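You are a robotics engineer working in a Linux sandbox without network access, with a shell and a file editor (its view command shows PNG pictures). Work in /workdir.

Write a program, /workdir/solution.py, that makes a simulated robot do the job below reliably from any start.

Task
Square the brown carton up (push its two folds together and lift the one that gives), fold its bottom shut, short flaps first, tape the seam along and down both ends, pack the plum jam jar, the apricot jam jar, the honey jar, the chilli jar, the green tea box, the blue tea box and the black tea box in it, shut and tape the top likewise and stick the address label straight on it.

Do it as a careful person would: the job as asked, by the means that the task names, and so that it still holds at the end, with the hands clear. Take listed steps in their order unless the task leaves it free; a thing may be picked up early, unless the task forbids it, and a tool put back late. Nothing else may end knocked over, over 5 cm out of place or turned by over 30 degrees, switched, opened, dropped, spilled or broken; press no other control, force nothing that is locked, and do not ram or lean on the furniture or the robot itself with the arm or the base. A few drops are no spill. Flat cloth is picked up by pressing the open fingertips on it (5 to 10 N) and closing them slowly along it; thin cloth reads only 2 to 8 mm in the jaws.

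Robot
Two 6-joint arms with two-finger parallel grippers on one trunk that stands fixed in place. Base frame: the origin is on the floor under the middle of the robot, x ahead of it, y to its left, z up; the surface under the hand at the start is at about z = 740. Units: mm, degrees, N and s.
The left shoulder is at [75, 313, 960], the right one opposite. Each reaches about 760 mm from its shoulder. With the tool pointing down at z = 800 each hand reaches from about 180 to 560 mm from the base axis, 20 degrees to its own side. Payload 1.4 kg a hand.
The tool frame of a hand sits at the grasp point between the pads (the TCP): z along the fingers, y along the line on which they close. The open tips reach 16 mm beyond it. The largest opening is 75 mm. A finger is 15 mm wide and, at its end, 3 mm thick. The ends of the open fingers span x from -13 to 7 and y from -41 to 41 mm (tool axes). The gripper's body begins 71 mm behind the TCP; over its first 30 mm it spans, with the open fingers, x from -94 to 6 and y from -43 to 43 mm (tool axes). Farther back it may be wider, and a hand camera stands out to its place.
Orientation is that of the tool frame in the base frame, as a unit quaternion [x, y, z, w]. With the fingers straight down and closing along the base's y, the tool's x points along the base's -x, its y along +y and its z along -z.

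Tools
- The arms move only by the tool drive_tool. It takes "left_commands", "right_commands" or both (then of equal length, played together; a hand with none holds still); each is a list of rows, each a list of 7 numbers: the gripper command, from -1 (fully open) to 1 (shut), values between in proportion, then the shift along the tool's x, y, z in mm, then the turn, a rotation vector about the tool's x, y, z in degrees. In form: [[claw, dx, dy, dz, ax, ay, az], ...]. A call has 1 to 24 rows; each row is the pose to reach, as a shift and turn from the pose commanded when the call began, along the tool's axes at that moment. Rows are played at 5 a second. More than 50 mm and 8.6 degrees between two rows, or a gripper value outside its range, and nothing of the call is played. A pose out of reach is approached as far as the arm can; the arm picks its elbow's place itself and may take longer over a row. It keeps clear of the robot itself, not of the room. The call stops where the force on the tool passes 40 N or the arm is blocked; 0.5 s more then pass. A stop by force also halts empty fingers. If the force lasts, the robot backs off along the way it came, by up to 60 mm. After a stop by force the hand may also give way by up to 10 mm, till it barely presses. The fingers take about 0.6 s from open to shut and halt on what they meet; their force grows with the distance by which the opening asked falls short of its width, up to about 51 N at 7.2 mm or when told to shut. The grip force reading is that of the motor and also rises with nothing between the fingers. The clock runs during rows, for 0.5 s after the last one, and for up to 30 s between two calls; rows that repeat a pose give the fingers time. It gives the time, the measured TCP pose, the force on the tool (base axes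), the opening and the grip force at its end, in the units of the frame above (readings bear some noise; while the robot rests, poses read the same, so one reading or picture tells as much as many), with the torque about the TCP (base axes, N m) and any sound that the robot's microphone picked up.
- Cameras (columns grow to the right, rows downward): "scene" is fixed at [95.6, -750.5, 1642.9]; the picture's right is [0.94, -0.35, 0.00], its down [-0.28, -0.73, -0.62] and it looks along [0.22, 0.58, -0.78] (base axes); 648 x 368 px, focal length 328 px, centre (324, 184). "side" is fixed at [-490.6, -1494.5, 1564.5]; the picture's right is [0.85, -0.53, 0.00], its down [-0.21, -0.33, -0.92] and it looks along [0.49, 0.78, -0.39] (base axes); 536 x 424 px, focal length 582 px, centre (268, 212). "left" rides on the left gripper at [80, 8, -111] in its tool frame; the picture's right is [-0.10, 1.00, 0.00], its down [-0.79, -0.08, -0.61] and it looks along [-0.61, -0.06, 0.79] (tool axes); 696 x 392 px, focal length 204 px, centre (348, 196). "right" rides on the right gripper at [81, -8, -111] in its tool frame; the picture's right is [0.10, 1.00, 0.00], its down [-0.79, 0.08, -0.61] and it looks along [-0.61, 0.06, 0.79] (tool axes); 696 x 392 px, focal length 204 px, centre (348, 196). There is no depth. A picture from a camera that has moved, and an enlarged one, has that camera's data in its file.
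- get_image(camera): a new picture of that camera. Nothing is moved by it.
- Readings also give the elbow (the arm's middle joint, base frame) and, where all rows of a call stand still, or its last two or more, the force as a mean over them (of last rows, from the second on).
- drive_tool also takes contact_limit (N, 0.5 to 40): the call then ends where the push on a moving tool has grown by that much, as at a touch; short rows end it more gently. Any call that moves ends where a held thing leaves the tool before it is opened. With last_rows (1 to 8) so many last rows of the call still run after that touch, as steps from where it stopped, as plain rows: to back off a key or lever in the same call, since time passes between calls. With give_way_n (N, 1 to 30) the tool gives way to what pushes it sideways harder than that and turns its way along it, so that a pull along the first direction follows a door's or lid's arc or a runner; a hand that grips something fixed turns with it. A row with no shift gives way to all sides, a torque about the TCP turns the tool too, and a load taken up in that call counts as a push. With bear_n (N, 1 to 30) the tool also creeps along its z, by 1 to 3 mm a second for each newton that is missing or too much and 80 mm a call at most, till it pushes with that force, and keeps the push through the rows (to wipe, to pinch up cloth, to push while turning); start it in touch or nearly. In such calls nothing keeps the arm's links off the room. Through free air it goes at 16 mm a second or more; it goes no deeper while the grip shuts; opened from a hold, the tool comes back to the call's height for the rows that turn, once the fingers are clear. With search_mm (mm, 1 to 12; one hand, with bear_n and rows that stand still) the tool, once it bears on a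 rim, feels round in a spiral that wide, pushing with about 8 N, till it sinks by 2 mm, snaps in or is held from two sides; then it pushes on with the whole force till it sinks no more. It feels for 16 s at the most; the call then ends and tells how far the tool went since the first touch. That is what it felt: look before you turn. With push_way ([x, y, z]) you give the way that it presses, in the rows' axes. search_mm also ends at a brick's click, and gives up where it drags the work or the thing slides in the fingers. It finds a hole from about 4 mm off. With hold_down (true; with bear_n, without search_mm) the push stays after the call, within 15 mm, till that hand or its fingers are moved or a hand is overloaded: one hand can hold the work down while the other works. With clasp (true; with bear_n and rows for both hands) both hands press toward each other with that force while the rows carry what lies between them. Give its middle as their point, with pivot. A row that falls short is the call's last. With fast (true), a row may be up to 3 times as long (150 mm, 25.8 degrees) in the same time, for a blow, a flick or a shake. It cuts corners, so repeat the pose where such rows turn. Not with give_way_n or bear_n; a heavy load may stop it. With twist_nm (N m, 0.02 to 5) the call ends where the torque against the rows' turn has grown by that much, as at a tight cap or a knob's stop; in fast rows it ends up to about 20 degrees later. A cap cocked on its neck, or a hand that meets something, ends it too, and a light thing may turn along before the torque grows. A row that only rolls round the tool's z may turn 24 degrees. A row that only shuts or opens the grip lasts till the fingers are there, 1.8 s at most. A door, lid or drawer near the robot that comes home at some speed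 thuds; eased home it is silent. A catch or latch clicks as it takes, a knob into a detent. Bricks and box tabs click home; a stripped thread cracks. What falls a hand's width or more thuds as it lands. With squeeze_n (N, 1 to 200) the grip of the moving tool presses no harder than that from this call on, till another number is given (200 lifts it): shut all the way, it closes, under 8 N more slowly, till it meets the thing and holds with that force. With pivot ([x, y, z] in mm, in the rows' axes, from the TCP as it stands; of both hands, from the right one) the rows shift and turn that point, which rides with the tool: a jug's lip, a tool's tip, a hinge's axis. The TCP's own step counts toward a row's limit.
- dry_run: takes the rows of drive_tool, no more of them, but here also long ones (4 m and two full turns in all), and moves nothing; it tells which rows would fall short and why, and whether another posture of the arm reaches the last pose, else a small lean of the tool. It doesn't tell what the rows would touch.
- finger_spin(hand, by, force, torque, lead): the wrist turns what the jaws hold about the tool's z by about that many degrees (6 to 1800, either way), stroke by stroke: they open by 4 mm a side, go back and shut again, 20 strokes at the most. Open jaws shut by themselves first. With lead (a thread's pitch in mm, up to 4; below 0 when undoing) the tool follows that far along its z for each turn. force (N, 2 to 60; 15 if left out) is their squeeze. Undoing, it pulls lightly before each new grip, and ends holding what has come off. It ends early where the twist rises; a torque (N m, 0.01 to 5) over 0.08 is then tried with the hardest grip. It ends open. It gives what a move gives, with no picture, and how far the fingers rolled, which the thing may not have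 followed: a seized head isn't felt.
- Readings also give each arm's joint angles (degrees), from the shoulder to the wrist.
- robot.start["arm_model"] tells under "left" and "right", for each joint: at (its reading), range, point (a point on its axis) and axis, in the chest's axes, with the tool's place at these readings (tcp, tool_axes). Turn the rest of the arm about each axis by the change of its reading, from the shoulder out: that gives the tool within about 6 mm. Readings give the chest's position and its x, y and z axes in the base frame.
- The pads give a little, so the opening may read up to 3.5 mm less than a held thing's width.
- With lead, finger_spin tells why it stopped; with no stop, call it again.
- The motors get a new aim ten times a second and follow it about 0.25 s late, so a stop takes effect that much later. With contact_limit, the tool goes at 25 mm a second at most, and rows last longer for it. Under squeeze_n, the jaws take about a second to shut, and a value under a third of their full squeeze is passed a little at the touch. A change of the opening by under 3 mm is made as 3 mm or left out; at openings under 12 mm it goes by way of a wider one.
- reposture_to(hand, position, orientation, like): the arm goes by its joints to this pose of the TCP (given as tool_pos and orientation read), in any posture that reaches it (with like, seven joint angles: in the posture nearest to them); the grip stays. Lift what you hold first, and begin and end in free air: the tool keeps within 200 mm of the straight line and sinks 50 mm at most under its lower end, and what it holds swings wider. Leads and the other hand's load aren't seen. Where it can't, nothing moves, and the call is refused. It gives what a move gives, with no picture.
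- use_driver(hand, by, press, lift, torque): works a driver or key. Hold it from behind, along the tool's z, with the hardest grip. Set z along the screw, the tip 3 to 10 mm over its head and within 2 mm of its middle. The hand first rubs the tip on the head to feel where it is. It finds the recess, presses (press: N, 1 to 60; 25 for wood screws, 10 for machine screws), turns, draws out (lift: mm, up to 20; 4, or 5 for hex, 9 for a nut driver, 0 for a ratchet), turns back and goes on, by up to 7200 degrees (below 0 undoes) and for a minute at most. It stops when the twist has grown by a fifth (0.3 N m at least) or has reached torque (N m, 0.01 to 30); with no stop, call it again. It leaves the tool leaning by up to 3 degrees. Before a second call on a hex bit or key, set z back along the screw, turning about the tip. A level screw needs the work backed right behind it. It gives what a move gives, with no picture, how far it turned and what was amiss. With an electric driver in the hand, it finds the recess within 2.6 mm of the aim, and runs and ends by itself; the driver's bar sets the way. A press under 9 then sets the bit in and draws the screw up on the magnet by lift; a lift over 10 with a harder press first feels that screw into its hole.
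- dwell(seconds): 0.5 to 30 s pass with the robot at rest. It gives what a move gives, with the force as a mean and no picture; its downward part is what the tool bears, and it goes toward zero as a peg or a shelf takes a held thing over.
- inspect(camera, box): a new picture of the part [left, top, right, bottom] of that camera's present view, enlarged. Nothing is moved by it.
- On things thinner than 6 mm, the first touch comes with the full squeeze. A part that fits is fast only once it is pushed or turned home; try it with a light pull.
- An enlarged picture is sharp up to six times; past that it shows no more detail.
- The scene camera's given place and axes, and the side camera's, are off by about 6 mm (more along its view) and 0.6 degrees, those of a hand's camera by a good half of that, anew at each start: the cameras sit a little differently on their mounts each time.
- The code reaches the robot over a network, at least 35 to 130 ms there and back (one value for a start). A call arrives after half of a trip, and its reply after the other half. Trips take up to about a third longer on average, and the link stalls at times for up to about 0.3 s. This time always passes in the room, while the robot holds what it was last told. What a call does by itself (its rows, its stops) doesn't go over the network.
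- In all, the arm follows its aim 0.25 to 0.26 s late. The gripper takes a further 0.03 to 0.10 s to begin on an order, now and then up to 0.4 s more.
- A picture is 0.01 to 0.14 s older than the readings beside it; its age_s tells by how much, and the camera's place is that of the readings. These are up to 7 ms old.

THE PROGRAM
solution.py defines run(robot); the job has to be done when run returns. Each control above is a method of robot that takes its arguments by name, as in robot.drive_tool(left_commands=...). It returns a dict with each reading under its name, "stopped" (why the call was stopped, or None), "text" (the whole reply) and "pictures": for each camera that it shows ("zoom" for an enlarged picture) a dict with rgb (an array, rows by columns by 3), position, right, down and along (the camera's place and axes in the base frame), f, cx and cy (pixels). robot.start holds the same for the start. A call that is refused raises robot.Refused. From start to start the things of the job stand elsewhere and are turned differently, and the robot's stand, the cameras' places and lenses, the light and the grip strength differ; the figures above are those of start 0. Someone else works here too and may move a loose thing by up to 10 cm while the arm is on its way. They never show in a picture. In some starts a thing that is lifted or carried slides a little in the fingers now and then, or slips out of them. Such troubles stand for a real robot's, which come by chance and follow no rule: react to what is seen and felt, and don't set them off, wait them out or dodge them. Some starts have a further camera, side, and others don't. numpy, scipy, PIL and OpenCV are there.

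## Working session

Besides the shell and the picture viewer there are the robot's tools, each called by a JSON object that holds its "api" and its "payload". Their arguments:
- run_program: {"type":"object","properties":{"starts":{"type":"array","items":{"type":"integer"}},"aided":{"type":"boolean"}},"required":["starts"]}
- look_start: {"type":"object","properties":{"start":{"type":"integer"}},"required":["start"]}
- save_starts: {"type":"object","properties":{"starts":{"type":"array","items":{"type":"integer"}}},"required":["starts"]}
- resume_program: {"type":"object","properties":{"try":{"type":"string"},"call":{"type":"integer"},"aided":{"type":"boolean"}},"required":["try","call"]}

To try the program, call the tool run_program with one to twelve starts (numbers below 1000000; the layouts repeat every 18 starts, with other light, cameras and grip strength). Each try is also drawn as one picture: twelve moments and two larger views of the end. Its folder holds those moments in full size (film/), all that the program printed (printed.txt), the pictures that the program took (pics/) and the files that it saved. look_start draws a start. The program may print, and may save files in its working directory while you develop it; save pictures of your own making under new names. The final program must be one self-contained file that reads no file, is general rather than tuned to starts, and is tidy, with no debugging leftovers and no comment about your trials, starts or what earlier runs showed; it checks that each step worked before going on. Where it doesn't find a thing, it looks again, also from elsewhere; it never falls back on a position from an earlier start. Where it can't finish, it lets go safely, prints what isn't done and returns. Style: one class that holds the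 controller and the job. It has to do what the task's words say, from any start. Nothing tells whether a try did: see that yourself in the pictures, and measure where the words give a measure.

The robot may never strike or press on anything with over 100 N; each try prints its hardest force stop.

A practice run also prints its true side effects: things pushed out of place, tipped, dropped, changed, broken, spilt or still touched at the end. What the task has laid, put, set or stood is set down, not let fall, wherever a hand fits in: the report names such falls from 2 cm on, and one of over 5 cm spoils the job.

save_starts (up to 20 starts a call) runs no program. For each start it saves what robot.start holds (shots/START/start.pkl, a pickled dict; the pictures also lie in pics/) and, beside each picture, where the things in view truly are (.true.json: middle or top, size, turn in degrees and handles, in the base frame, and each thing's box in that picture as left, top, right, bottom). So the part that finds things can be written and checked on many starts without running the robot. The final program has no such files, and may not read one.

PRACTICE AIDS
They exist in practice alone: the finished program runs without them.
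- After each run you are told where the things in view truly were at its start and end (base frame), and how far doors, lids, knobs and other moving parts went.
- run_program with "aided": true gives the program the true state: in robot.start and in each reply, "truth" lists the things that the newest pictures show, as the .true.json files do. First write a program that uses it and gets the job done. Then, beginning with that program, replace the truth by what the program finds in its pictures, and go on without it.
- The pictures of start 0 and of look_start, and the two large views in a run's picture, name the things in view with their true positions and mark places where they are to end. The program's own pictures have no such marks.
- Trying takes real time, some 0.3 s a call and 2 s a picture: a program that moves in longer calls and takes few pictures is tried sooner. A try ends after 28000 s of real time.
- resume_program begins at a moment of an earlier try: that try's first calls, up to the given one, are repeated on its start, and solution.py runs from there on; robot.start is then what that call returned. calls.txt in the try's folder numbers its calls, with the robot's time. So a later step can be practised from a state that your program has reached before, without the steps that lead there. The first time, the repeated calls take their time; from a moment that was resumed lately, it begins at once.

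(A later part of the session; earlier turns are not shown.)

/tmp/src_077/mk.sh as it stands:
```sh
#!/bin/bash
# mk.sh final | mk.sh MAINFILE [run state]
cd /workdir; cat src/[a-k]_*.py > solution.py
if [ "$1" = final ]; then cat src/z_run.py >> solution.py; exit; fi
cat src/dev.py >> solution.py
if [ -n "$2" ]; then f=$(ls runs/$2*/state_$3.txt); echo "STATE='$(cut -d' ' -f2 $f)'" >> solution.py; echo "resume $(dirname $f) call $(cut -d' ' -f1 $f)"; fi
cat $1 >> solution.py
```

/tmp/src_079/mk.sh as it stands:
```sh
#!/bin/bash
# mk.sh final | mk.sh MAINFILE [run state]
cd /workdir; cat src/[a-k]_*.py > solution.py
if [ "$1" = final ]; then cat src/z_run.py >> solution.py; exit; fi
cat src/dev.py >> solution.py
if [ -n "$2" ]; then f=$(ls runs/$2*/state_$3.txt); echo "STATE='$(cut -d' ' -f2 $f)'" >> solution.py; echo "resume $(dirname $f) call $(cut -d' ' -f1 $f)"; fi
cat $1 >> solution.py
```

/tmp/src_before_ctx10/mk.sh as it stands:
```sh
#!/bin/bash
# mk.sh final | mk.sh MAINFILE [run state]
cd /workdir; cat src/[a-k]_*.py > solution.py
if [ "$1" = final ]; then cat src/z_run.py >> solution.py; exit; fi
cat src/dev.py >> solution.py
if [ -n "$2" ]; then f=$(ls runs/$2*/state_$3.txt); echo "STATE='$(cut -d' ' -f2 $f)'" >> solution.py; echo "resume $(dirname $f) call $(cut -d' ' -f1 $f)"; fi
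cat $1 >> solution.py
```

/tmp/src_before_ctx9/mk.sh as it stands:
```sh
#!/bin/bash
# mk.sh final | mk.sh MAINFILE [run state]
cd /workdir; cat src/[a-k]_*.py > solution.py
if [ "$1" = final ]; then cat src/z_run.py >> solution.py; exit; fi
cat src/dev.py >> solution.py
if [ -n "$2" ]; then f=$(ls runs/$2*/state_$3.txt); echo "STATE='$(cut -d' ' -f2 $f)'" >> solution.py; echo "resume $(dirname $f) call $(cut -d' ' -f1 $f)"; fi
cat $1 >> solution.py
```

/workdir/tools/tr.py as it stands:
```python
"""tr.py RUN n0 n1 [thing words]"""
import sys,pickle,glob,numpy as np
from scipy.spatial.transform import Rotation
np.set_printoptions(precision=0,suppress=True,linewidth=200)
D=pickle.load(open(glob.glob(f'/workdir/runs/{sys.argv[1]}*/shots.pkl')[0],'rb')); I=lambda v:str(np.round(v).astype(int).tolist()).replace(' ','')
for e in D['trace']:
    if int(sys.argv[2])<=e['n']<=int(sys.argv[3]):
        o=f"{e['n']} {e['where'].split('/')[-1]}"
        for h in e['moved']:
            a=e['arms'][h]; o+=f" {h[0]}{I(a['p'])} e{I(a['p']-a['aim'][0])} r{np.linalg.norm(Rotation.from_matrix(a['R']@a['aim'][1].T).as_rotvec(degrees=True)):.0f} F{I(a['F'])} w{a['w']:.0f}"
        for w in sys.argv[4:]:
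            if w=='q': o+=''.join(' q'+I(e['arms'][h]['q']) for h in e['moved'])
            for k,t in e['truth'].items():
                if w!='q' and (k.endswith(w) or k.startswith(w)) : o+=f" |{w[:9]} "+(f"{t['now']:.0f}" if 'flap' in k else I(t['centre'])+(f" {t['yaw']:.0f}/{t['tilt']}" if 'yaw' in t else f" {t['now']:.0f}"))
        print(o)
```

{"api": "resume_program", "payload": {"try": "080_start69", "call": 176, "aided": true}}

```text
start 69: the program ran to its end; ended at 472 s after 23 calls; force stops 0; side effects: none; picture: runs/081_start69/film.png
truly, at the start (base frame, mm): brown carton middle [463.0, 70.0, 742.0], turned -90.0 degrees; plum jam jar middle [343.0, 237.0, 771.0], turned -158.0 degrees; brown carton inside top [418.0, 70.0, 828.0], turned -90.0 degrees; apricot jam jar middle [340.0, 377.0, 771.0], turned 73.0 degrees; honey jar middle [478.0, 342.0, 771.0], turned -95.0 degrees; chilli jar middle [429.0, 412.0, 771.0], turned 163.0 degrees; green tea box middle [541.0, 331.0, 774.0], turned 80.0 degrees; blue tea box middle [631.0, 294.0, 774.0], turned 121.0 degrees; black tea box middle [644.0, 83.0, 774.0], turned -38.0 degrees; address label middle [513.0, -455.0, 815.0], turned -90.0 degrees; red tape gun middle [477.0, -312.0, 769.0], turned 0.0 degrees; label feeder middle [539.0, -455.0, 777.0], turned -90.0 degrees; brown carton right bottom flap middle [373.0, -135.0, 745.0], turned to -0.0 degrees (shut 90.0, open 0.0); brown carton back bottom flap middle [369.0, -100.0, 752.0], turned to 0.0 degrees (shut 90.0, open 0.0); yellow t-shirt middle [469.0, 693.0, 777.0], its own corners (two of the hem, then the upper outer ends) [[473.0, 614.0, 746.0], [465.0, 686.0, 746.0], [567.0, 742.0, 746.0],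 [392.0, 638.0, 746.0]], the middle of its top edge [492.0, 777.0, 750.0], 21% lying open; brown carton right wall middle [463.0, -135.0, 745.0], turned to 2.0 degrees (shut 90.0, open 0.0)
truly, at the end (base frame, mm): brown carton middle [339.0, -71.0, 876.0], turned -83.0 degrees; plum jam jar middle [343.0, 237.0, 771.0], turned -158.0 degrees; brown carton inside top [425.0, -61.0, 921.0], turned -83.0 degrees; apricot jam jar middle [340.0, 377.0, 771.0], turned 73.0 degrees; honey jar middle [478.0, 342.0, 771.0], turned -95.0 degrees; chilli jar middle [429.0, 412.0, 771.0], turned 163.0 degrees; green tea box middle [541.0, 331.0, 774.0], turned 80.0 degrees; blue tea box middle [631.0, 294.0, 774.0], turned 121.0 degrees; black tea box middle [453.0, 516.0, 774.0], turned 101.0 degrees; address label middle [513.0, -455.0, 815.0], turned -90.0 degrees; brown carton right bottom flap middle [439.0, -175.0, 966.0], turned to 0.6 degrees (shut 90.0, open 0.0); brown carton right wall middle [439.0, -175.0, 876.0], turned to 94.3 degrees (shut 90.0, open 0.0); brown carton front bottom flap middle [339.0, -71.0, 970.0], turned to 0.1 degrees (shut 90.0, open 0.0); red tape gun middle [405.0, -349.0, 769.0], turned 39.0 degrees; brown carton left bottom flap middle [410.0, 67.0, 966.0], turned to -0.0 degrees (shut 90.0, open 0.0); brown carton right top flap middle [439.0, -176.0, 787.0], turned to 0.0 degrees (shut 90.0, open 0.0)
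truly, parts that move: brown carton right bottom flap turns from 90 (shut) to 0 (open) degrees: -0 at the start, -0 to 0.7 on the way, 0.6 at the end; brown carton back bottom flap turns from 90 (shut) to 0 (open) degrees: 0 at the start, 0 to 0.3 on the way, 0.3 at the end; brown carton right wall turns from 90 (shut) to 0 (open) degrees: 2 at the start, 2 to 135 on the way, 94.3 at the end; brown carton left bottom flap turns from 90 (shut) to 0 (open) degrees: 0 at the start, 0 to 0 on the way, -0 at the end; brown carton back wall turns from 90 (shut) to 0 (open) degrees: 178 at the start, 45 to 178 on the way, 86.4 at the end; brown carton front bottom flap turns from 90 (shut) to 0 (open) degrees: 0 at the start, 0 to 0.1 on the way, 0.1 at the end; brown carton back top flap turns from 90 (shut) to 0 (open) degrees: 0 at the start, 0 to 0 on the way, 0 at the end; brown carton left wall turns from 90 (shut) to 0 (open) degrees: 2 at the start, 2 to 135 on the way, 94.3 at the end
```

```bash
cd /workdir; python tools/tr.py 081_start69 0 25 "carton left wall" | cut -c1-200 | tail -26; cat tools/m.py; src/mk.sh tools/m.py; wc solution.py
```

```text
def main(d):
    first=getattr(d,'k',0); steps=[('survey',)]+list(d.steps())
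    for k,(name,*step) in enumerate(steps):
        if k<first: continue
        if k>globals().get('LAST',99): break
        d.tag=name; d.attempt(*step) if step else d.survey(); d.k=k+1; d.mark(f's{k+1}'); d.report(name)
  2257  14241 116274 solution.py
```

{"api": "run_program", "payload": {"starts": [89,80,83,90,91,92,93,94,95,96,97,99], "aided": true}}

```text
start 89: the program ran to its end; ended at 1465 s after 685 calls; force stops 0; side effects: none; picture: runs/082_start89/film.png
truly, at the start (base frame, mm): brown carton middle [487.0, 93.0, 742.0], turned -103.0 degrees; plum jam jar middle [324.0, 286.0, 771.0], turned -38.0 degrees; brown carton inside top [443.0, 103.0, 828.0], turned -103.0 degrees; apricot jam jar middle [441.0, 319.0, 771.0], turned -25.0 degrees; honey jar middle [424.0, 410.0, 771.0], turned -131.0 degrees; chilli jar middle [589.0, 366.0, 771.0], turned -31.0 degrees; green tea box middle [292.0, 94.0, 774.0], turned -91.0 degrees; blue tea box middle [547.0, 285.0, 774.0], turned -168.0 degrees; black tea box middle [677.0, 331.0, 774.0], turned -37.0 degrees; address label middle [444.0, -462.0, 815.0], turned -93.0 degrees; brown carton back bottom flap middle [358.0, -52.0, 752.0], turned to 0.0 degrees (shut 90.0, open 0.0); brown carton back wall middle [449.0, -73.0, 752.0], turned to 178.0 degrees (shut 90.0, open 0.0); brown carton left bottom flap middle [407.0, 147.0, 749.0], turned to 0.0 degrees (shut 90.0, open 0.0); brown carton front bottom flap middle [395.0, 114.0, 742.0], turned to 0.0 degrees (shut 90.0, open 0.0); brown carton back top flap middle [541.0, -93.0, 752.0], turned to 0.0 degrees (shut 90.0, open 0.0); brown carton left wall middle [494.0, 127.0, 749.0], turned to 2.0 degrees (shut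 90.0, open 0.0)
truly, at the end (base frame, mm): brown carton middle [338.0, -57.0, 792.0], turned 90.0 degrees; plum jam jar middle [472.0, -111.0, 778.0], turned 45.0 degrees; brown carton inside top [425.0, -57.0, 748.0], turned 90.0 degrees; apricot jam jar middle [372.0, -111.0, 778.0], turned 75.0 degrees; honey jar middle [428.0, 30.0, 778.0], turned -133.0 degrees; chilli jar middle [469.0, -2.0, 778.0], turned 34.0 degrees; green tea box middle [471.0, -57.0, 777.0], turned 1.0 degrees; blue tea box middle [375.0, -56.0, 777.0], turned -1.0 degrees; black tea box middle [382.0, -1.0, 781.0], turned 179.0 degrees; address label middle [382.0, -54.0, 845.0], turned 1.0 degrees; brown carton left top flap middle [424.0, -133.0, 839.0], turned to 89.8 degrees (shut 90.0, open 0.0); brown carton left wall middle [426.0, -176.0, 792.0], turned to 88.1 degrees (shut 90.0, open 0.0); red tape gun middle [446.0, -312.0, 769.0], turned 3.0 degrees; label feeder middle [470.0, -464.0, 777.0], turned -93.0 degrees; brown carton front top flap middle [381.0, -57.0, 843.0], turned to 90.1 degrees (shut 90.0, open 0.0); brown carton right wall middle [424.0, 68.0, 792.0], turned to 88.1 degrees (shut 90.0, open 0.0)
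truly, parts that move: brown carton back bottom flap turns from 90 (shut) to 0 (open) degrees: 0 at the start, -1.3 to 90.3 on the way, 90 at the end; brown carton back wall turns from 90 (shut) to 0 (open) degrees: 178 at the start, 45 to 178 on the way, 91.9 at the end; brown carton left bottom flap turns from 90 (shut) to 0 (open) degrees: 0 at the start, -0.2 to 125.2 on the way, 89.7 at the end; brown carton front bottom flap turns from 90 (shut) to 0 (open) degrees: 0 at the start, 0 to 90.3 on the way, 90 at the end; brown carton back top flap turns from 90 (shut) to 0 (open) degrees: 0 at the start, -0.7 to 90.3 on the way, 90 at the end; brown carton left wall turns from 90 (shut) to 0 (open) degrees: 2 at the start, 2 to 135 on the way, 88.1 at the end; brown carton right bottom flap turns from 90 (shut) to 0 (open) degrees: -0 at the start, -1.2 to 117.1 on the way, 89.8 at the end; brown carton right wall turns from 90 (shut) to 0 (open) degrees: 2 at the start, 2 to 135 on the way, 88.1 at the end

start 80: the program ran to its end; ended at 1452 s after 712 calls; force stops 5, the hardest at 47 N; side effects: parcel left top is still touched; parcel right top is still touched; picture: runs/082_start80/film.png
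truly, at the start (base frame, mm): brown carton middle [460.0, 5.0, 742.0], turned -79.0 degrees; plum jam jar middle [401.0, 357.0, 771.0], turned -159.0 degrees; brown carton inside top [417.0, -3.0, 828.0], turned -79.0 degrees; apricot jam jar middle [406.0, 225.0, 771.0], turned -8.0 degrees; honey jar middle [493.0, 258.0, 771.0], turned 65.0 degrees; chilli jar middle [735.0, 208.0, 771.0], turned 67.0 degrees; green tea box middle [531.0, 401.0, 774.0], turned -26.0 degrees; blue tea box middle [565.0, 302.0, 774.0], turned -83.0 degrees; black tea box middle [633.0, 183.0, 774.0], turned -123.0 degrees; address label middle [558.0, -545.0, 815.0], turned -124.0 degrees; brown carton left bottom flap middle [365.0, 23.0, 749.0], turned to 0.0 degrees (shut 90.0, open 0.0); brown carton front bottom flap middle [368.0, -12.0, 742.0], turned to 0.0 degrees (shut 90.0, open 0.0); brown carton left wall middle [454.0, 40.0, 749.0], turned to 2.0 degrees (shut 90.0, open 0.0); brown carton back bottom flap middle [399.0, -179.0, 752.0], turned to 0.0 degrees (shut 90.0, open 0.0); brown carton right bottom flap middle [410.0, -213.0, 745.0], turned to -0.0 degrees (shut 90.0, open 0.0); brown carton back wall middle [492.0, -162.0, 752.0], turned to 178.0 degrees (shut 90.0, open 0.0)
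truly, at the end (base frame, mm): brown carton middle [394.0, -107.0, 792.0], turned 141.0 degrees; plum jam jar middle [529.0, -35.0, 778.0], turned -27.0 degrees; brown carton inside top [448.0, -40.0, 748.0], turned 141.0 degrees; apricot jam jar middle [469.0, -116.0, 778.0], turned 40.0 degrees; honey jar middle [386.0, 17.0, 778.0], turned -51.0 degrees; chilli jar middle [436.0, 33.0, 778.0], turned 157.0 degrees; green tea box middle [419.0, -84.0, 777.0], turned 49.0 degrees; blue tea box middle [480.0, -6.0, 777.0], turned 52.0 degrees; black tea box middle [380.0, -41.0, 781.0], turned -129.0 degrees; address label middle [558.0, -545.0, 815.0], turned -124.0 degrees; brown carton right top flap middle [353.0, 38.0, 882.0], turned to 2.2 degrees (shut 90.0, open 0.0); brown carton left top flap middle [540.0, -113.0, 882.0], turned to 1.8 degrees (shut 90.0, open 0.0); brown carton right wall middle [351.0, 39.0, 792.0], turned to 88.1 degrees (shut 90.0, open 0.0); brown carton left wall middle [541.0, -114.0, 792.0], turned to 88.1 degrees (shut 90.0, open 0.0); brown carton back top flap middle [497.0, 30.0, 886.0], turned to 2.4 degrees (shut 90.0, open 0.0); brown carton front top flap middle [394.0, -107.0, 886.0], turned to 1.0 degrees (shut 90.0, open 0.0)
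truly, parts that move: brown carton left bottom flap turns from 90 (shut) to 0 (open) degrees: 0 at the start, 0 to 123.5 on the way, 89.7 at the end; brown carton front bottom flap turns from 90 (shut) to 0 (open) degrees: 0 at the start, 0 to 90.3 on the way, 90 at the end; brown carton left wall turns from 90 (shut) to 0 (open) degrees: 2 at the start, 2 to 135 on the way, 88.1 at the end; brown carton back bottom flap turns from 90 (shut) to 0 (open) degrees: 0 at the start, -1.3 to 90.3 on the way, 90 at the end; brown carton right bottom flap turns from 90 (shut) to 0 (open) degrees: -0 at the start, -0 to 126.6 on the way, 89.7 at the end; brown carton back wall turns from 90 (shut) to 0 (open) degrees: 178 at the start, 85 to 178 on the way, 92 at the end; brown carton right wall turns from 90 (shut) to 0 (open) degrees: 2 at the start, 2 to 135 on the way, 88.1 at the end; brown carton back top flap turns from 90 (shut) to 0 (open) degrees: 0 at the start, -0.5 to 5.3 on the way, 2.4 at the end

start 83: the program ran to its end; ended at 1653 s after 779 calls; force stops 0; side effects: none; picture: runs/082_start83/film.png
truly, at the start (base frame, mm): brown carton middle [363.0, 70.0, 742.0], turned -90.0 degrees; plum jam jar middle [265.0, 231.0, 771.0], turned 84.0 degrees; brown carton inside top [318.0, 70.0, 828.0], turned -90.0 degrees; apricot jam jar middle [247.0, 410.0, 771.0], turned -60.0 degrees; honey jar middle [244.0, 335.0, 771.0], turned 79.0 degrees; chilli jar middle [457.0, 430.0, 771.0], turned -53.0 degrees; green tea box middle [403.0, 331.0, 774.0], turned 124.0 degrees; blue tea box middle [482.0, 348.0, 774.0], turned 44.0 degrees; black tea box middle [575.0, 246.0, 774.0], turned 152.0 degrees; address label middle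 [413.0, -455.0, 815.0], turned -90.0 degrees; brown carton front bottom flap middle [269.0, 70.0, 742.0], turned to 0.0 degrees (shut 90.0, open 0.0); brown carton left bottom flap middle [273.0, 105.0, 749.0], turned to 0.0 degrees (shut 90.0, open 0.0); brown carton back bottom flap middle [269.0, -100.0, 752.0], turned to 0.0 degrees (shut 90.0, open 0.0); brown carton left wall middle [363.0, 105.0, 749.0], turned to 2.0 degrees (shut 90.0, open 0.0); brown carton back wall middle [363.0, -100.0, 752.0], turned to 178.0 degrees (shut 90.0, open 0.0); brown carton front top flap middle [457.0, 70.0, 742.0], turned to 0.0 degrees (shut 90.0, open 0.0)
truly, at the end (base frame, mm): brown carton middle [341.0, -53.0, 792.0], turned 92.0 degrees; plum jam jar middle [479.0, -106.0, 778.0], turned -146.0 degrees; brown carton inside top [428.0, -49.0, 748.0], turned 92.0 degrees; apricot jam jar middle [426.0, 34.0, 778.0], turned 159.0 degrees; honey jar middle [480.0, 6.0, 778.0], turned -70.0 degrees; chilli jar middle [382.0, -111.0, 778.0], turned -158.0 degrees; green tea box middle [379.0, -57.0, 777.0], turned -179.0 degrees; blue tea box middle [475.0, -55.0, 777.0], turned -177.0 degrees; black tea box middle [382.0, -4.0, 781.0], turned 3.0 degrees; address label middle [389.0, -53.0, 845.0], turned 3.0 degrees; red tape gun middle [380.0, -314.0, 769.0], turned 0.0 degrees; brown carton left top flap middle [431.0, -129.0, 839.0], turned to 89.8 degrees (shut 90.0, open 0.0); brown carton left wall middle [433.0, -172.0, 792.0], turned to 90.5 degrees (shut 90.0, open 0.0); label feeder middle [439.0, -455.0, 777.0], turned -90.0 degrees; brown carton front top flap middle [384.0, -51.0, 843.0], turned to 90.1 degrees (shut 90.0, open 0.0); brown carton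 right wall middle [424.0, 71.0, 792.0], turned to 90.5 degrees (shut 90.0, open 0.0)
truly, parts that move: brown carton front bottom flap turns from 90 (shut) to 0 (open) degrees: 0 at the start, 0 to 90.3 on the way, 90 at the end; brown carton left bottom flap turns from 90 (shut) to 0 (open) degrees: 0 at the start, -0.1 to 120.2 on the way, 89.7 at the end; brown carton back bottom flap turns from 90 (shut) to 0 (open) degrees: 0 at the start, 0 to 90.3 on the way, 90 at the end; brown carton left wall turns from 90 (shut) to 0 (open) degrees: 2 at the start, 2 to 135 on the way, 90.5 at the end; brown carton back wall turns from 90 (shut) to 0 (open) degrees: 178 at the start, 45 to 178 on the way, 89.5 at the end; brown carton front top flap turns from 90 (shut) to 0 (open) degrees: 0 at the start, 0 to 90.3 on the way, 90.1 at the end; brown carton right bottom flap turns from 90 (shut) to 0 (open) degrees: -0 at the start, -0.1 to 117.5 on the way, 89.8 at the end; brown carton right wall turns from 90 (shut) to 0 (open) degrees: 2 at the start, 2 to 135 on the way, 90.5 at the end

start 90: the program ran to its end; ended at 1569 s after 745 calls; force stops 1, the hardest at 40 N; side effects: none; picture: runs/082_start90/film.png
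truly, at the start (base frame, mm): brown carton middle [340.0, -42.0, 742.0], turned -74.0 degrees; plum jam jar middle [339.0, 149.0, 771.0], turned -44.0 degrees; brown carton inside top [297.0, -54.0, 828.0], turned -74.0 degrees; apricot jam jar middle [302.0, 310.0, 771.0], turned 149.0 degrees; honey jar middle [528.0, 221.0, 771.0], turned 53.0 degrees; chilli jar middle [422.0, 285.0, 771.0], turned -81.0 degrees; green tea box middle [441.0, 155.0, 774.0], turned -108.0 degrees; blue tea box middle [619.0, 256.0, 774.0], turned 93.0 degrees; black tea box middle [574.0, 5.0, 774.0], turned -152.0 degrees; address label middle [339.0, -590.0, 815.0], turned -91.0 degrees; brown carton left bottom flap middle [244.0, -33.0, 749.0], turned to 0.0 degrees (shut 90.0, open 0.0); brown carton front bottom flap middle [249.0, -68.0, 742.0], turned to 0.0 degrees (shut 90.0, open 0.0); brown carton left wall middle [330.0, -8.0, 749.0], turned to 2.0 degrees (shut 90.0, open 0.0); brown carton back bottom flap middle [296.0, -231.0, 752.0], turned to 0.0 degrees (shut 90.0, open 0.0); yellow t-shirt middle [419.0, 593.0, 777.0], its own corners (two of the hem, then the upper outer ends) [[423.0, 514.0, 746.0], [415.0, 586.0, 746.0], [517.0, 642.0, 746.0], [342.0, 538.0, 746.0]], the middle of its top edge [442.0, 677.0, 750.0], 21% lying open; brown carton left top flap middle [417.0, 16.0, 749.0], turned to 0.0 degrees (shut 90.0, open 0.0)
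truly, at the end (base frame, mm): brown carton middle [322.0, -55.0, 792.0], turned 93.0 degrees; plum jam jar middle [411.0, 38.0, 778.0], turned -32.0 degrees; brown carton inside top [408.0, -51.0, 748.0], turned 93.0 degrees; apricot jam jar middle [467.0, -112.0, 778.0], turned 51.0 degrees; honey jar middle [450.0, 5.0, 778.0], turned -2.0 degrees; chilli jar middle [366.0, -112.0, 778.0], turned -172.0 degrees; green tea box middle [458.0, -53.0, 777.0], turned 3.0 degrees; blue tea box middle [366.0, -7.0, 781.0], turned -178.0 degrees; black tea box middle [365.0, -60.0, 777.0], turned 2.0 degrees; address label middle [365.0, -50.0, 845.0], turned 4.0 degrees; brown carton left top flap middle [410.0, -126.0, 839.0], turned to 89.9 degrees (shut 90.0, open 0.0); brown carton left wall middle [414.0, -170.0, 792.0], turned to 88.0 degrees (shut 90.0, open 0.0); red tape gun middle [448.0, -403.0, 769.0], turned 7.0 degrees; brown carton front top flap middle [365.0, -53.0, 843.0], turned to 90.2 degrees (shut 90.0, open 0.0); brown carton right wall middle [403.0, 74.0, 792.0], turned to 88.0 degrees (shut 90.0, open 0.0); brown carton left bottom flap middle [410.0, -126.0, 745.0], turned to 89.7 degrees (shut 90.0, open 0.0)
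truly, parts that move: brown carton left bottom flap turns from 90 (shut) to 0 (open) degrees: 0 at the start, 0 to 119.1 on the way, 89.7 at the end; brown carton front bottom flap turns from 90 (shut) to 0 (open) degrees: 0 at the start, 0 to 90.3 on the way, 90 at the end; brown carton left wall turns from 90 (shut) to 0 (open) degrees: 2 at the start, 2 to 135 on the way, 88 at the end; brown carton back bottom flap turns from 90 (shut) to 0 (open) degrees: 0 at the start, 0 to 90.3 on the way, 90 at the end; brown carton left top flap turns from 90 (shut) to 0 (open) degrees: 0 at the start, -0.9 to 109.5 on the way, 89.9 at the end; brown carton right bottom flap turns from 90 (shut) to 0 (open) degrees: -0 at the start, -0 to 120 on the way, 89.7 at the end; brown carton right wall turns from 90 (shut) to 0 (open) degrees: 2 at the start, 2 to 135 on the way, 88 at the end; brown carton back wall turns from 90 (shut) to 0 (open) degrees: 178 at the start, 45 to 178 on the way, 92 at the end

start 91: the program ran to its end; ended at 1567 s after 731 calls; force stops 0; side effects: none; picture: runs/082_start91/film.png
truly, at the start (base frame, mm): plum jam jar middle [213.0, 329.0, 771.0], turned -35.0 degrees; brown carton inside top [318.0, 170.0, 828.0], turned -90.0 degrees; apricot jam jar middle [521.0, 484.0, 771.0], turned 170.0 degrees; honey jar middle [236.0, 524.0, 771.0], turned -123.0 degrees; chilli jar middle [415.0, 521.0, 771.0], turned 153.0 degrees; green tea box middle [472.0, 347.0, 774.0], turned -115.0 degrees; blue tea box middle [248.0, 419.0, 774.0], turned 156.0 degrees; black tea box middle [352.0, 324.0, 774.0], turned 82.0 degrees; address label middle [413.0, -355.0, 815.0], turned -90.0 degrees; brown carton back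 bottom flap middle [269.0, 0.0, 752.0], turned to 0.0 degrees (shut 90.0, open 0.0); brown carton back wall middle [363.0, 0.0, 752.0], turned to 178.0 degrees (shut 90.0, open 0.0); brown carton front bottom flap middle [269.0, 170.0, 742.0], turned to 0.0 degrees (shut 90.0, open 0.0); brown carton left bottom flap middle [273.0, 205.0, 749.0], turned to 0.0 degrees (shut 90.0, open 0.0); brown carton left wall middle [363.0, 205.0, 749.0], turned to 2.0 degrees (shut 90.0, open 0.0); brown carton back top flap middle [457.0, 0.0, 752.0], turned to 0.0 degrees (shut 90.0, open 0.0); brown carton front top flap middle [457.0, 170.0, 742.0], turned to 0.0 degrees (shut 90.0, open 0.0)
truly, at the end (base frame, mm): brown carton middle [325.0, 10.0, 792.0], turned 92.0 degrees; plum jam jar middle [410.0, 98.0, 778.0], turned -90.0 degrees; brown carton inside top [412.0, 12.0, 748.0], turned 92.0 degrees; apricot jam jar middle [456.0, 70.0, 778.0], turned 85.0 degrees; honey jar middle [468.0, -39.0, 778.0], turned 23.0 degrees; chilli jar middle [367.0, -46.0, 778.0], turned 34.0 degrees; green tea box middle [356.0, 61.0, 781.0], turned -178.0 degrees; blue tea box middle [363.0, 9.0, 777.0], turned -178.0 degrees; black tea box middle [456.0, 14.0, 777.0], turned 3.0 degrees; address label middle [371.0, 10.0, 845.0], turned 1.0 degrees; label feeder middle [438.0, -355.0, 777.0], turned -90.0 degrees; red tape gun middle [376.0, -214.0, 769.0], turned -1.0 degrees; brown carton right top flap middle [408.0, 88.0, 839.0], turned to 89.9 degrees (shut 90.0, open 0.0); brown carton right wall middle [408.0, 131.0, 792.0], turned to 91.9 degrees (shut 90.0, open 0.0); brown carton left wall middle [416.0, -112.0, 792.0], turned to 91.9 degrees (shut 90.0, open 0.0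); brown carton left top flap middle [416.0, -69.0, 839.0], turned to 89.9 degrees (shut 90.0, open 0.0)
truly, parts that move: brown carton back bottom flap turns from 90 (shut) to 0 (open) degrees: 0 at the start, -7.1 to 90.3 on the way, 90 at the end; brown carton back wall turns from 90 (shut) to 0 (open) degrees: 178 at the start, 45 to 178 on the way, 88.1 at the end; brown carton front bottom flap turns from 90 (shut) to 0 (open) degrees: 0 at the start, 0 to 90.3 on the way, 90 at the end; brown carton left bottom flap turns from 90 (shut) to 0 (open) degrees: 0 at the start, -0.7 to 118.4 on the way, 89.7 at the end; brown carton left wall turns from 90 (shut) to 0 (open) degrees: 2 at the start, 2 to 135 on the way, 91.9 at the end; brown carton back top flap turns from 90 (shut) to 0 (open) degrees: 0 at the start, -0.6 to 90.3 on the way, 90 at the end; brown carton front top flap turns from 90 (shut) to 0 (open) degrees: 0 at the start, -0.1 to 90.3 on the way, 90.1 at the end; brown carton left top flap turns from 90 (shut) to 0 (open) degrees: 0 at the start, -7.6 to 109.4 on the way, 89.9 at the end

start 92: the program ran to its end; ended at 1449 s after 689 calls; force stops 0; side effects: none; picture: runs/082_start92/film.png
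truly, at the start (base frame, mm): brown carton middle [463.0, 120.0, 742.0], turned -90.0 degrees; plum jam jar middle [420.0, 466.0, 771.0], turned -136.0 degrees; brown carton inside top [418.0, 120.0, 828.0], turned -90.0 degrees; apricot jam jar middle [299.0, 348.0, 771.0], turned 68.0 degrees; honey jar middle [637.0, 310.0, 771.0], turned -25.0 degrees; chilli jar middle [461.0, 327.0, 771.0], turned 172.0 degrees; green tea box middle [546.0, 477.0, 774.0], turned -180.0 degrees; blue tea box middle [309.0, 432.0, 774.0], turned -3.0 degrees; black tea box middle [541.0, 305.0, 774.0], turned 89.0 degrees; address label middle [513.0, -405.0, 815.0], turned -90.0 degrees; brown carton back bottom flap middle [369.0, -50.0, 752.0], turned to 0.0 degrees (shut 90.0, open 0.0); brown carton right bottom flap middle [373.0, -85.0, 745.0], turned to -0.0 degrees (shut 90.0, open 0.0); brown carton front bottom flap middle [369.0, 120.0, 742.0], turned to 0.0 degrees (shut 90.0, open 0.0); brown carton left bottom flap middle [373.0, 155.0, 749.0], turned to 0.0 degrees (shut 90.0, open 0.0); brown carton back wall middle [463.0, -50.0, 752.0], turned to 178.0 degrees (shut 90.0, open 0.0); brown carton right wall middle [463.0, -85.0, 745.0], turned to 2.0 degrees (shut 90.0, open 0.0)
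truly, at the end (base frame, mm): brown carton middle [331.0, -44.0, 792.0], turned 92.0 degrees; plum jam jar middle [420.0, 43.0, 778.0], turned 15.0 degrees; brown carton inside top [418.0, -41.0, 748.0], turned 92.0 degrees; apricot jam jar middle [470.0, -95.0, 778.0], turned -26.0 degrees; honey jar middle [465.0, 18.0, 778.0], turned -27.0 degrees; chilli jar middle [371.0, -99.0, 778.0], turned -30.0 degrees; green tea box middle [375.0, 6.0, 781.0], turned 2.0 degrees; blue tea box middle [466.0, -42.0, 777.0], turned -177.0 degrees; black tea box middle [375.0, -47.0, 777.0], turned 2.0 degrees; address label middle [377.0, -42.0, 845.0], turned 3.0 degrees; brown carton left top flap middle [420.0, -118.0, 839.0], turned to 89.9 degrees (shut 90.0, open 0.0); brown carton left wall middle [423.0, -161.0, 792.0], turned to 89.0 degrees (shut 90.0, open 0.0); red tape gun middle [476.0, -266.0, 769.0], turned -1.0 degrees; brown carton front top flap middle [375.0, -43.0, 843.0], turned to 90.2 degrees (shut 90.0, open 0.0); brown carton right wall middle [413.0, 82.0, 792.0], turned to 89.0 degrees (shut 90.0, open 0.0); brown carton right top flap middle [416.0, 39.0, 839.0], turned to 89.9 degrees (shut 90.0, open 0.0)
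truly, parts that move: brown carton back bottom flap turns from 90 (shut) to 0 (open) degrees: 0 at the start, -1 to 90.3 on the way, 90 at the end; brown carton right bottom flap turns from 90 (shut) to 0 (open) degrees: -0 at the start, -0 to 120.1 on the way, 89.7 at the end; brown carton front bottom flap turns from 90 (shut) to 0 (open) degrees: 0 at the start, 0 to 90.3 on the way, 90 at the end; brown carton left bottom flap turns from 90 (shut) to 0 (open) degrees: 0 at the start, 0 to 118.6 on the way, 89.7 at the end; brown carton back wall turns from 90 (shut) to 0 (open) degrees: 178 at the start, 45 to 178 on the way, 91 at the end; brown carton right wall turns from 90 (shut) to 0 (open) degrees: 2 at the start, 2 to 135 on the way, 89 at the end; brown carton left wall turns from 90 (shut) to 0 (open) degrees: 2 at the start, 2 to 135 on the way, 89 at the end; brown carton left top flap turns from 90 (shut) to 0 (open) degrees: 0 at the start, -0.1 to 109.5 on the way, 89.9 at the end

start 93: the program ran to its end; ended at 1539 s after 739 calls; force stops 0; side effects: none; picture: runs/082_start93/film.png
truly, at the start (base frame, mm): brown carton middle [433.0, 60.0, 742.0], turned -69.0 degrees; plum jam jar middle [577.0, 293.0, 771.0], turned -9.0 degrees; brown carton inside top [391.0, 44.0, 828.0], turned -69.0 degrees; apricot jam jar middle [368.0, 267.0, 771.0], turned -163.0 degrees; honey jar middle [648.0, 29.0, 771.0], turned -112.0 degrees; chilli jar middle [445.0, 300.0, 771.0], turned 47.0 degrees; green tea box middle [702.0, 288.0, 774.0], turned 160.0 degrees; blue tea box middle [409.0, 434.0, 774.0], turned -131.0 degrees; black tea box middle [600.0, 419.0, 774.0], turned -43.0 degrees; address label middle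 [502.0, -470.0, 815.0], turned -82.0 degrees; brown carton left wall middle [420.0, 93.0, 749.0], turned to 2.0 degrees (shut 90.0, open 0.0); brown carton left bottom flap middle [336.0, 60.0, 749.0], turned to 0.0 degrees (shut 90.0, open 0.0); label feeder middle [528.0, -467.0, 777.0], turned -82.0 degrees; brown carton left top flap middle [504.0, 126.0, 749.0], turned to 0.0 degrees (shut 90.0, open 0.0); brown carton front bottom flap middle [346.0, 26.0, 742.0], turned to 0.0 degrees (shut 90.0, open 0.0); red tape gun middle [494.0, -275.0, 769.0], turned -10.0 degrees
truly, at the end (base frame, mm): brown carton middle [330.0, -58.0, 792.0], turned 92.0 degrees; plum jam jar middle [465.0, 3.0, 778.0], turned -69.0 degrees; brown carton inside top [417.0, -56.0, 748.0], turned 92.0 degrees; apricot jam jar middle [471.0, -109.0, 778.0], turned 118.0 degrees; honey jar middle [369.0, -114.0, 778.0], turned 30.0 degrees; chilli jar middle [416.0, 33.0, 778.0], turned 69.0 degrees; green tea box middle [371.0, -8.0, 781.0], turned 2.0 degrees; blue tea box middle [465.0, -56.0, 777.0], turned 2.0 degrees; black tea box middle [372.0, -62.0, 777.0], turned 2.0 degrees; address label middle [380.0, -54.0, 845.0], turned 2.0 degrees; brown carton left top flap middle [419.0, -134.0, 839.0], turned to 89.8 degrees (shut 90.0, open 0.0); brown carton left wall middle [420.0, -177.0, 792.0], turned to 89.9 degrees (shut 90.0, open 0.0); brown carton front top flap middle [373.0, -57.0, 843.0], turned to 90.1 degrees (shut 90.0, open 0.0); red tape gun middle [492.0, -273.0, 769.0], turned -10.0 degrees; brown carton right wall middle [413.0, 66.0, 792.0], turned to 89.9 degrees (shut 90.0, open 0.0); brown carton left bottom flap middle [419.0, -134.0, 745.0], turned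 to 89.7 degrees (shut 90.0, open 0.0)
truly, parts that move: brown carton left wall turns from 90 (shut) to 0 (open) degrees: 2 at the start, 2 to 135 on the way, 89.9 at the end; brown carton left bottom flap turns from 90 (shut) to 0 (open) degrees: 0 at the start, -0.7 to 124.5 on the way, 89.7 at the end; brown carton left top flap turns from 90 (shut) to 0 (open) degrees: 0 at the start, 0 to 109.4 on the way, 89.8 at the end; brown carton front bottom flap turns from 90 (shut) to 0 (open) degrees: 0 at the start, -0.1 to 90.3 on the way, 90 at the end; brown carton right bottom flap turns from 90 (shut) to 0 (open) degrees: -0 at the start, -0.1 to 118.3 on the way, 89.9 at the end; brown carton back bottom flap turns from 90 (shut) to 0 (open) degrees: 0 at the start, -1.7 to 90.3 on the way, 90 at the end; brown carton back wall turns from 90 (shut) to 0 (open) degrees: 178 at the start, 45 to 178 on the way, 90.1 at the end; brown carton back top flap turns from 90 (shut) to 0 (open) degrees: 0 at the start, -0.8 to 90.3 on the way, 90 at the end

start 94: the program ran to its end; ended at 1613 s after 748 calls; force stops 0; side effects: none; picture: runs/082_start94/film.png
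truly, at the start (base frame, mm): brown carton middle [352.0, 57.0, 742.0], turned -67.0 degrees; plum jam jar middle [350.0, 286.0, 771.0], turned -109.0 degrees; brown carton inside top [311.0, 40.0, 828.0], turned -67.0 degrees; apricot jam jar middle [279.0, 425.0, 771.0], turned -159.0 degrees; honey jar middle [551.0, 308.0, 771.0], turned 141.0 degrees; chilli jar middle [605.0, 229.0, 771.0], turned -18.0 degrees; green tea box middle [582.0, 391.0, 774.0], turned -6.0 degrees; blue tea box middle [441.0, 355.0, 774.0], turned -159.0 degrees; black tea box middle [454.0, 469.0, 774.0], turned -180.0 degrees; address label middle [575.0, -469.0, 815.0], turned -109.0 degrees; brown carton left bottom flap middle [256.0, 55.0, 749.0], turned to 0.0 degrees (shut 90.0, open 0.0); brown carton front bottom flap middle [266.0, 21.0, 742.0], turned to 0.0 degrees (shut 90.0, open 0.0); brown carton left wall middle [339.0, 90.0, 749.0], turned to 2.0 degrees (shut 90.0, open 0.0); brown carton back bottom flap middle [331.0, -135.0, 752.0], turned to 0.0 degrees (shut 90.0, open 0.0); brown carton back wall middle [418.0, -99.0, 752.0], turned to 178.0 degrees (shut 90.0, open 0.0); brown carton left top flap middle [422.0, 124.0, 749.0], turned to 0.0 degrees (shut 90.0, open 0.0)
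truly, at the end (base frame, mm): brown carton middle [330.0, -56.0, 792.0], turned 92.0 degrees; plum jam jar middle [381.0, -113.0, 778.0], turned -108.0 degrees; brown carton inside top [417.0, -53.0, 748.0], turned 92.0 degrees; apricot jam jar middle [468.0, -109.0, 778.0], turned 95.0 degrees; honey jar middle [421.0, 26.0, 778.0], turned -60.0 degrees; chilli jar middle [466.0, 2.0, 778.0], turned -14.0 degrees; green tea box middle [374.0, -7.0, 781.0], turned -178.0 degrees; blue tea box middle [476.0, -58.0, 777.0], turned 4.0 degrees; black tea box middle [374.0, -58.0, 777.0], turned 2.0 degrees; address label middle [378.0, -53.0, 845.0], turned 2.0 degrees; brown carton left top flap middle [420.0, -131.0, 839.0], turned to 89.9 degrees (shut 90.0, open 0.0); red tape gun middle [426.0, -288.0, 769.0], turned 4.0 degrees; brown carton left wall middle [422.0, -174.0, 792.0], turned to 89.3 degrees (shut 90.0, open 0.0); brown carton front top flap middle [373.0, -55.0, 843.0], turned to 90.1 degrees (shut 90.0, open 0.0); brown carton right wall middle [413.0, 69.0, 792.0], turned to 89.3 degrees (shut 90.0, open 0.0); brown carton left bottom flap middle [420.0, -131.0, 745.0], turned to 89.7 degrees (shut 90.0, open 0.0)
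truly, parts that move: brown carton left bottom flap turns from 90 (shut) to 0 (open) degrees: 0 at the start, -0.3 to 120.9 on the way, 89.7 at the end; brown carton front bottom flap turns from 90 (shut) to 0 (open) degrees: 0 at the start, 0 to 90.3 on the way, 90 at the end; brown carton left wall turns from 90 (shut) to 0 (open) degrees: 2 at the start, 2 to 135 on the way, 89.3 at the end; brown carton back bottom flap turns from 90 (shut) to 0 (open) degrees: 0 at the start, -1.2 to 90.3 on the way, 90 at the end; brown carton back wall turns from 90 (shut) to 0 (open) degrees: 178 at the start, 45 to 178 on the way, 90.7 at the end; brown carton left top flap turns from 90 (shut) to 0 (open) degrees: 0 at the start, 0 to 109.5 on the way, 89.9 at the end; brown carton right bottom flap turns from 90 (shut) to 0 (open) degrees: -0 at the start, -0 to 120 on the way, 89.7 at the end; brown carton back top flap turns from 90 (shut) to 0 (open) degrees: 0 at the start, -3.2 to 90.3 on the way, 90 at the end

start 95: the program ran to its end; ended at 1511 s after 709 calls; force stops 0; side effects: none; picture: runs/082_start95/film.png
truly, at the start (base frame, mm): brown carton middle [422.0, 103.0, 742.0], turned -85.0 degrees; plum jam jar middle [363.0, 280.0, 771.0], turned -54.0 degrees; brown carton inside top [378.0, 100.0, 828.0], turned -85.0 degrees; apricot jam jar middle [374.0, 532.0, 771.0], turned -110.0 degrees; honey jar middle [360.0, 376.0, 771.0], turned 129.0 degrees; chilli jar middle [446.0, 463.0, 771.0], turned 93.0 degrees; green tea box middle [550.0, 292.0, 774.0], turned -44.0 degrees; blue tea box middle [444.0, 362.0, 774.0], turned 90.0 degrees; black tea box middle [555.0, 452.0, 774.0], turned -94.0 degrees; address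 label middle [466.0, -423.0, 815.0], turned -110.0 degrees; brown carton front bottom flap middle [329.0, 95.0, 742.0], turned to 0.0 degrees (shut 90.0, open 0.0); brown carton left bottom flap middle [330.0, 131.0, 749.0], turned to 0.0 degrees (shut 90.0, open 0.0); brown carton back bottom flap middle [343.0, -74.0, 752.0], turned to 0.0 degrees (shut 90.0, open 0.0); brown carton left wall middle [419.0, 138.0, 749.0], turned to 2.0 degrees (shut 90.0, open 0.0); brown carton back wall middle [437.0, -66.0, 752.0], turned to 178.0 degrees (shut 90.0, open 0.0); brown carton left top flap middle [509.0, 146.0, 749.0], turned to 0.0 degrees (shut 90.0, open 0.0)
truly, at the end (base frame, mm): brown carton middle [331.0, -32.0, 792.0], turned 91.0 degrees; plum jam jar middle [371.0, -90.0, 778.0], turned -137.0 degrees; brown carton inside top [418.0, -31.0, 748.0], turned 91.0 degrees; apricot jam jar middle [420.0, 63.0, 778.0], turned -141.0 degrees; honey jar middle [469.0, -87.0, 778.0], turned -169.0 degrees; chilli jar middle [469.0, 20.0, 778.0], turned 149.0 degrees; green tea box middle [375.0, 23.0, 781.0], turned 180.0 degrees; blue tea box middle [473.0, -32.0, 777.0], turned -179.0 degrees; black tea box middle [375.0, -35.0, 777.0], turned 0.0 degrees; address label middle [369.0, -26.0, 845.0], turned 1.0 degrees; brown carton left top flap middle [418.0, -107.0, 839.0], turned to 89.8 degrees (shut 90.0, open 0.0); brown carton left wall middle [420.0, -151.0, 792.0], turned to 88.7 degrees (shut 90.0, open 0.0); label feeder middle [490.0, -432.0, 777.0], turned -110.0 degrees; red tape gun middle [477.0, -256.0, 769.0], turned 1.0 degrees; brown carton right wall middle [416.0, 93.0, 792.0], turned to 88.7 degrees (shut 90.0, open 0.0); brown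 carton front top flap middle [374.0, -31.0, 843.0], turned to 90.1 degrees (shut 90.0, open 0.0)
truly, parts that move: brown carton front bottom flap turns from 90 (shut) to 0 (open) degrees: 0 at the start, -0.2 to 90.3 on the way, 90 at the end; brown carton left bottom flap turns from 90 (shut) to 0 (open) degrees: 0 at the start, 0 to 119.8 on the way, 89.7 at the end; brown carton back bottom flap turns from 90 (shut) to 0 (open) degrees: 0 at the start, -1.2 to 90.3 on the way, 90 at the end; brown carton left wall turns from 90 (shut) to 0 (open) degrees: 2 at the start, 2 to 135 on the way, 88.7 at the end; brown carton back wall turns from 90 (shut) to 0 (open) degrees: 178 at the start, 70.9 to 178 on the way, 91.3 at the end; brown carton left top flap turns from 90 (shut) to 0 (open) degrees: 0 at the start, 0 to 109.5 on the way, 89.8 at the end; brown carton right bottom flap turns from 90 (shut) to 0 (open) degrees: -0 at the start, -0 to 121 on the way, 89.7 at the end; brown carton back top flap turns from 90 (shut) to 0 (open) degrees: 0 at the start, -0.8 to 90.3 on the way, 90 at the end

start 96: the program ran to its end; ended at 1295 s after 651 calls; force stops 0; side effects: parcel back bottom is still touched; parcel front bottom is still touched; parcel gun is still touched; picture: runs/082_start96/film.png
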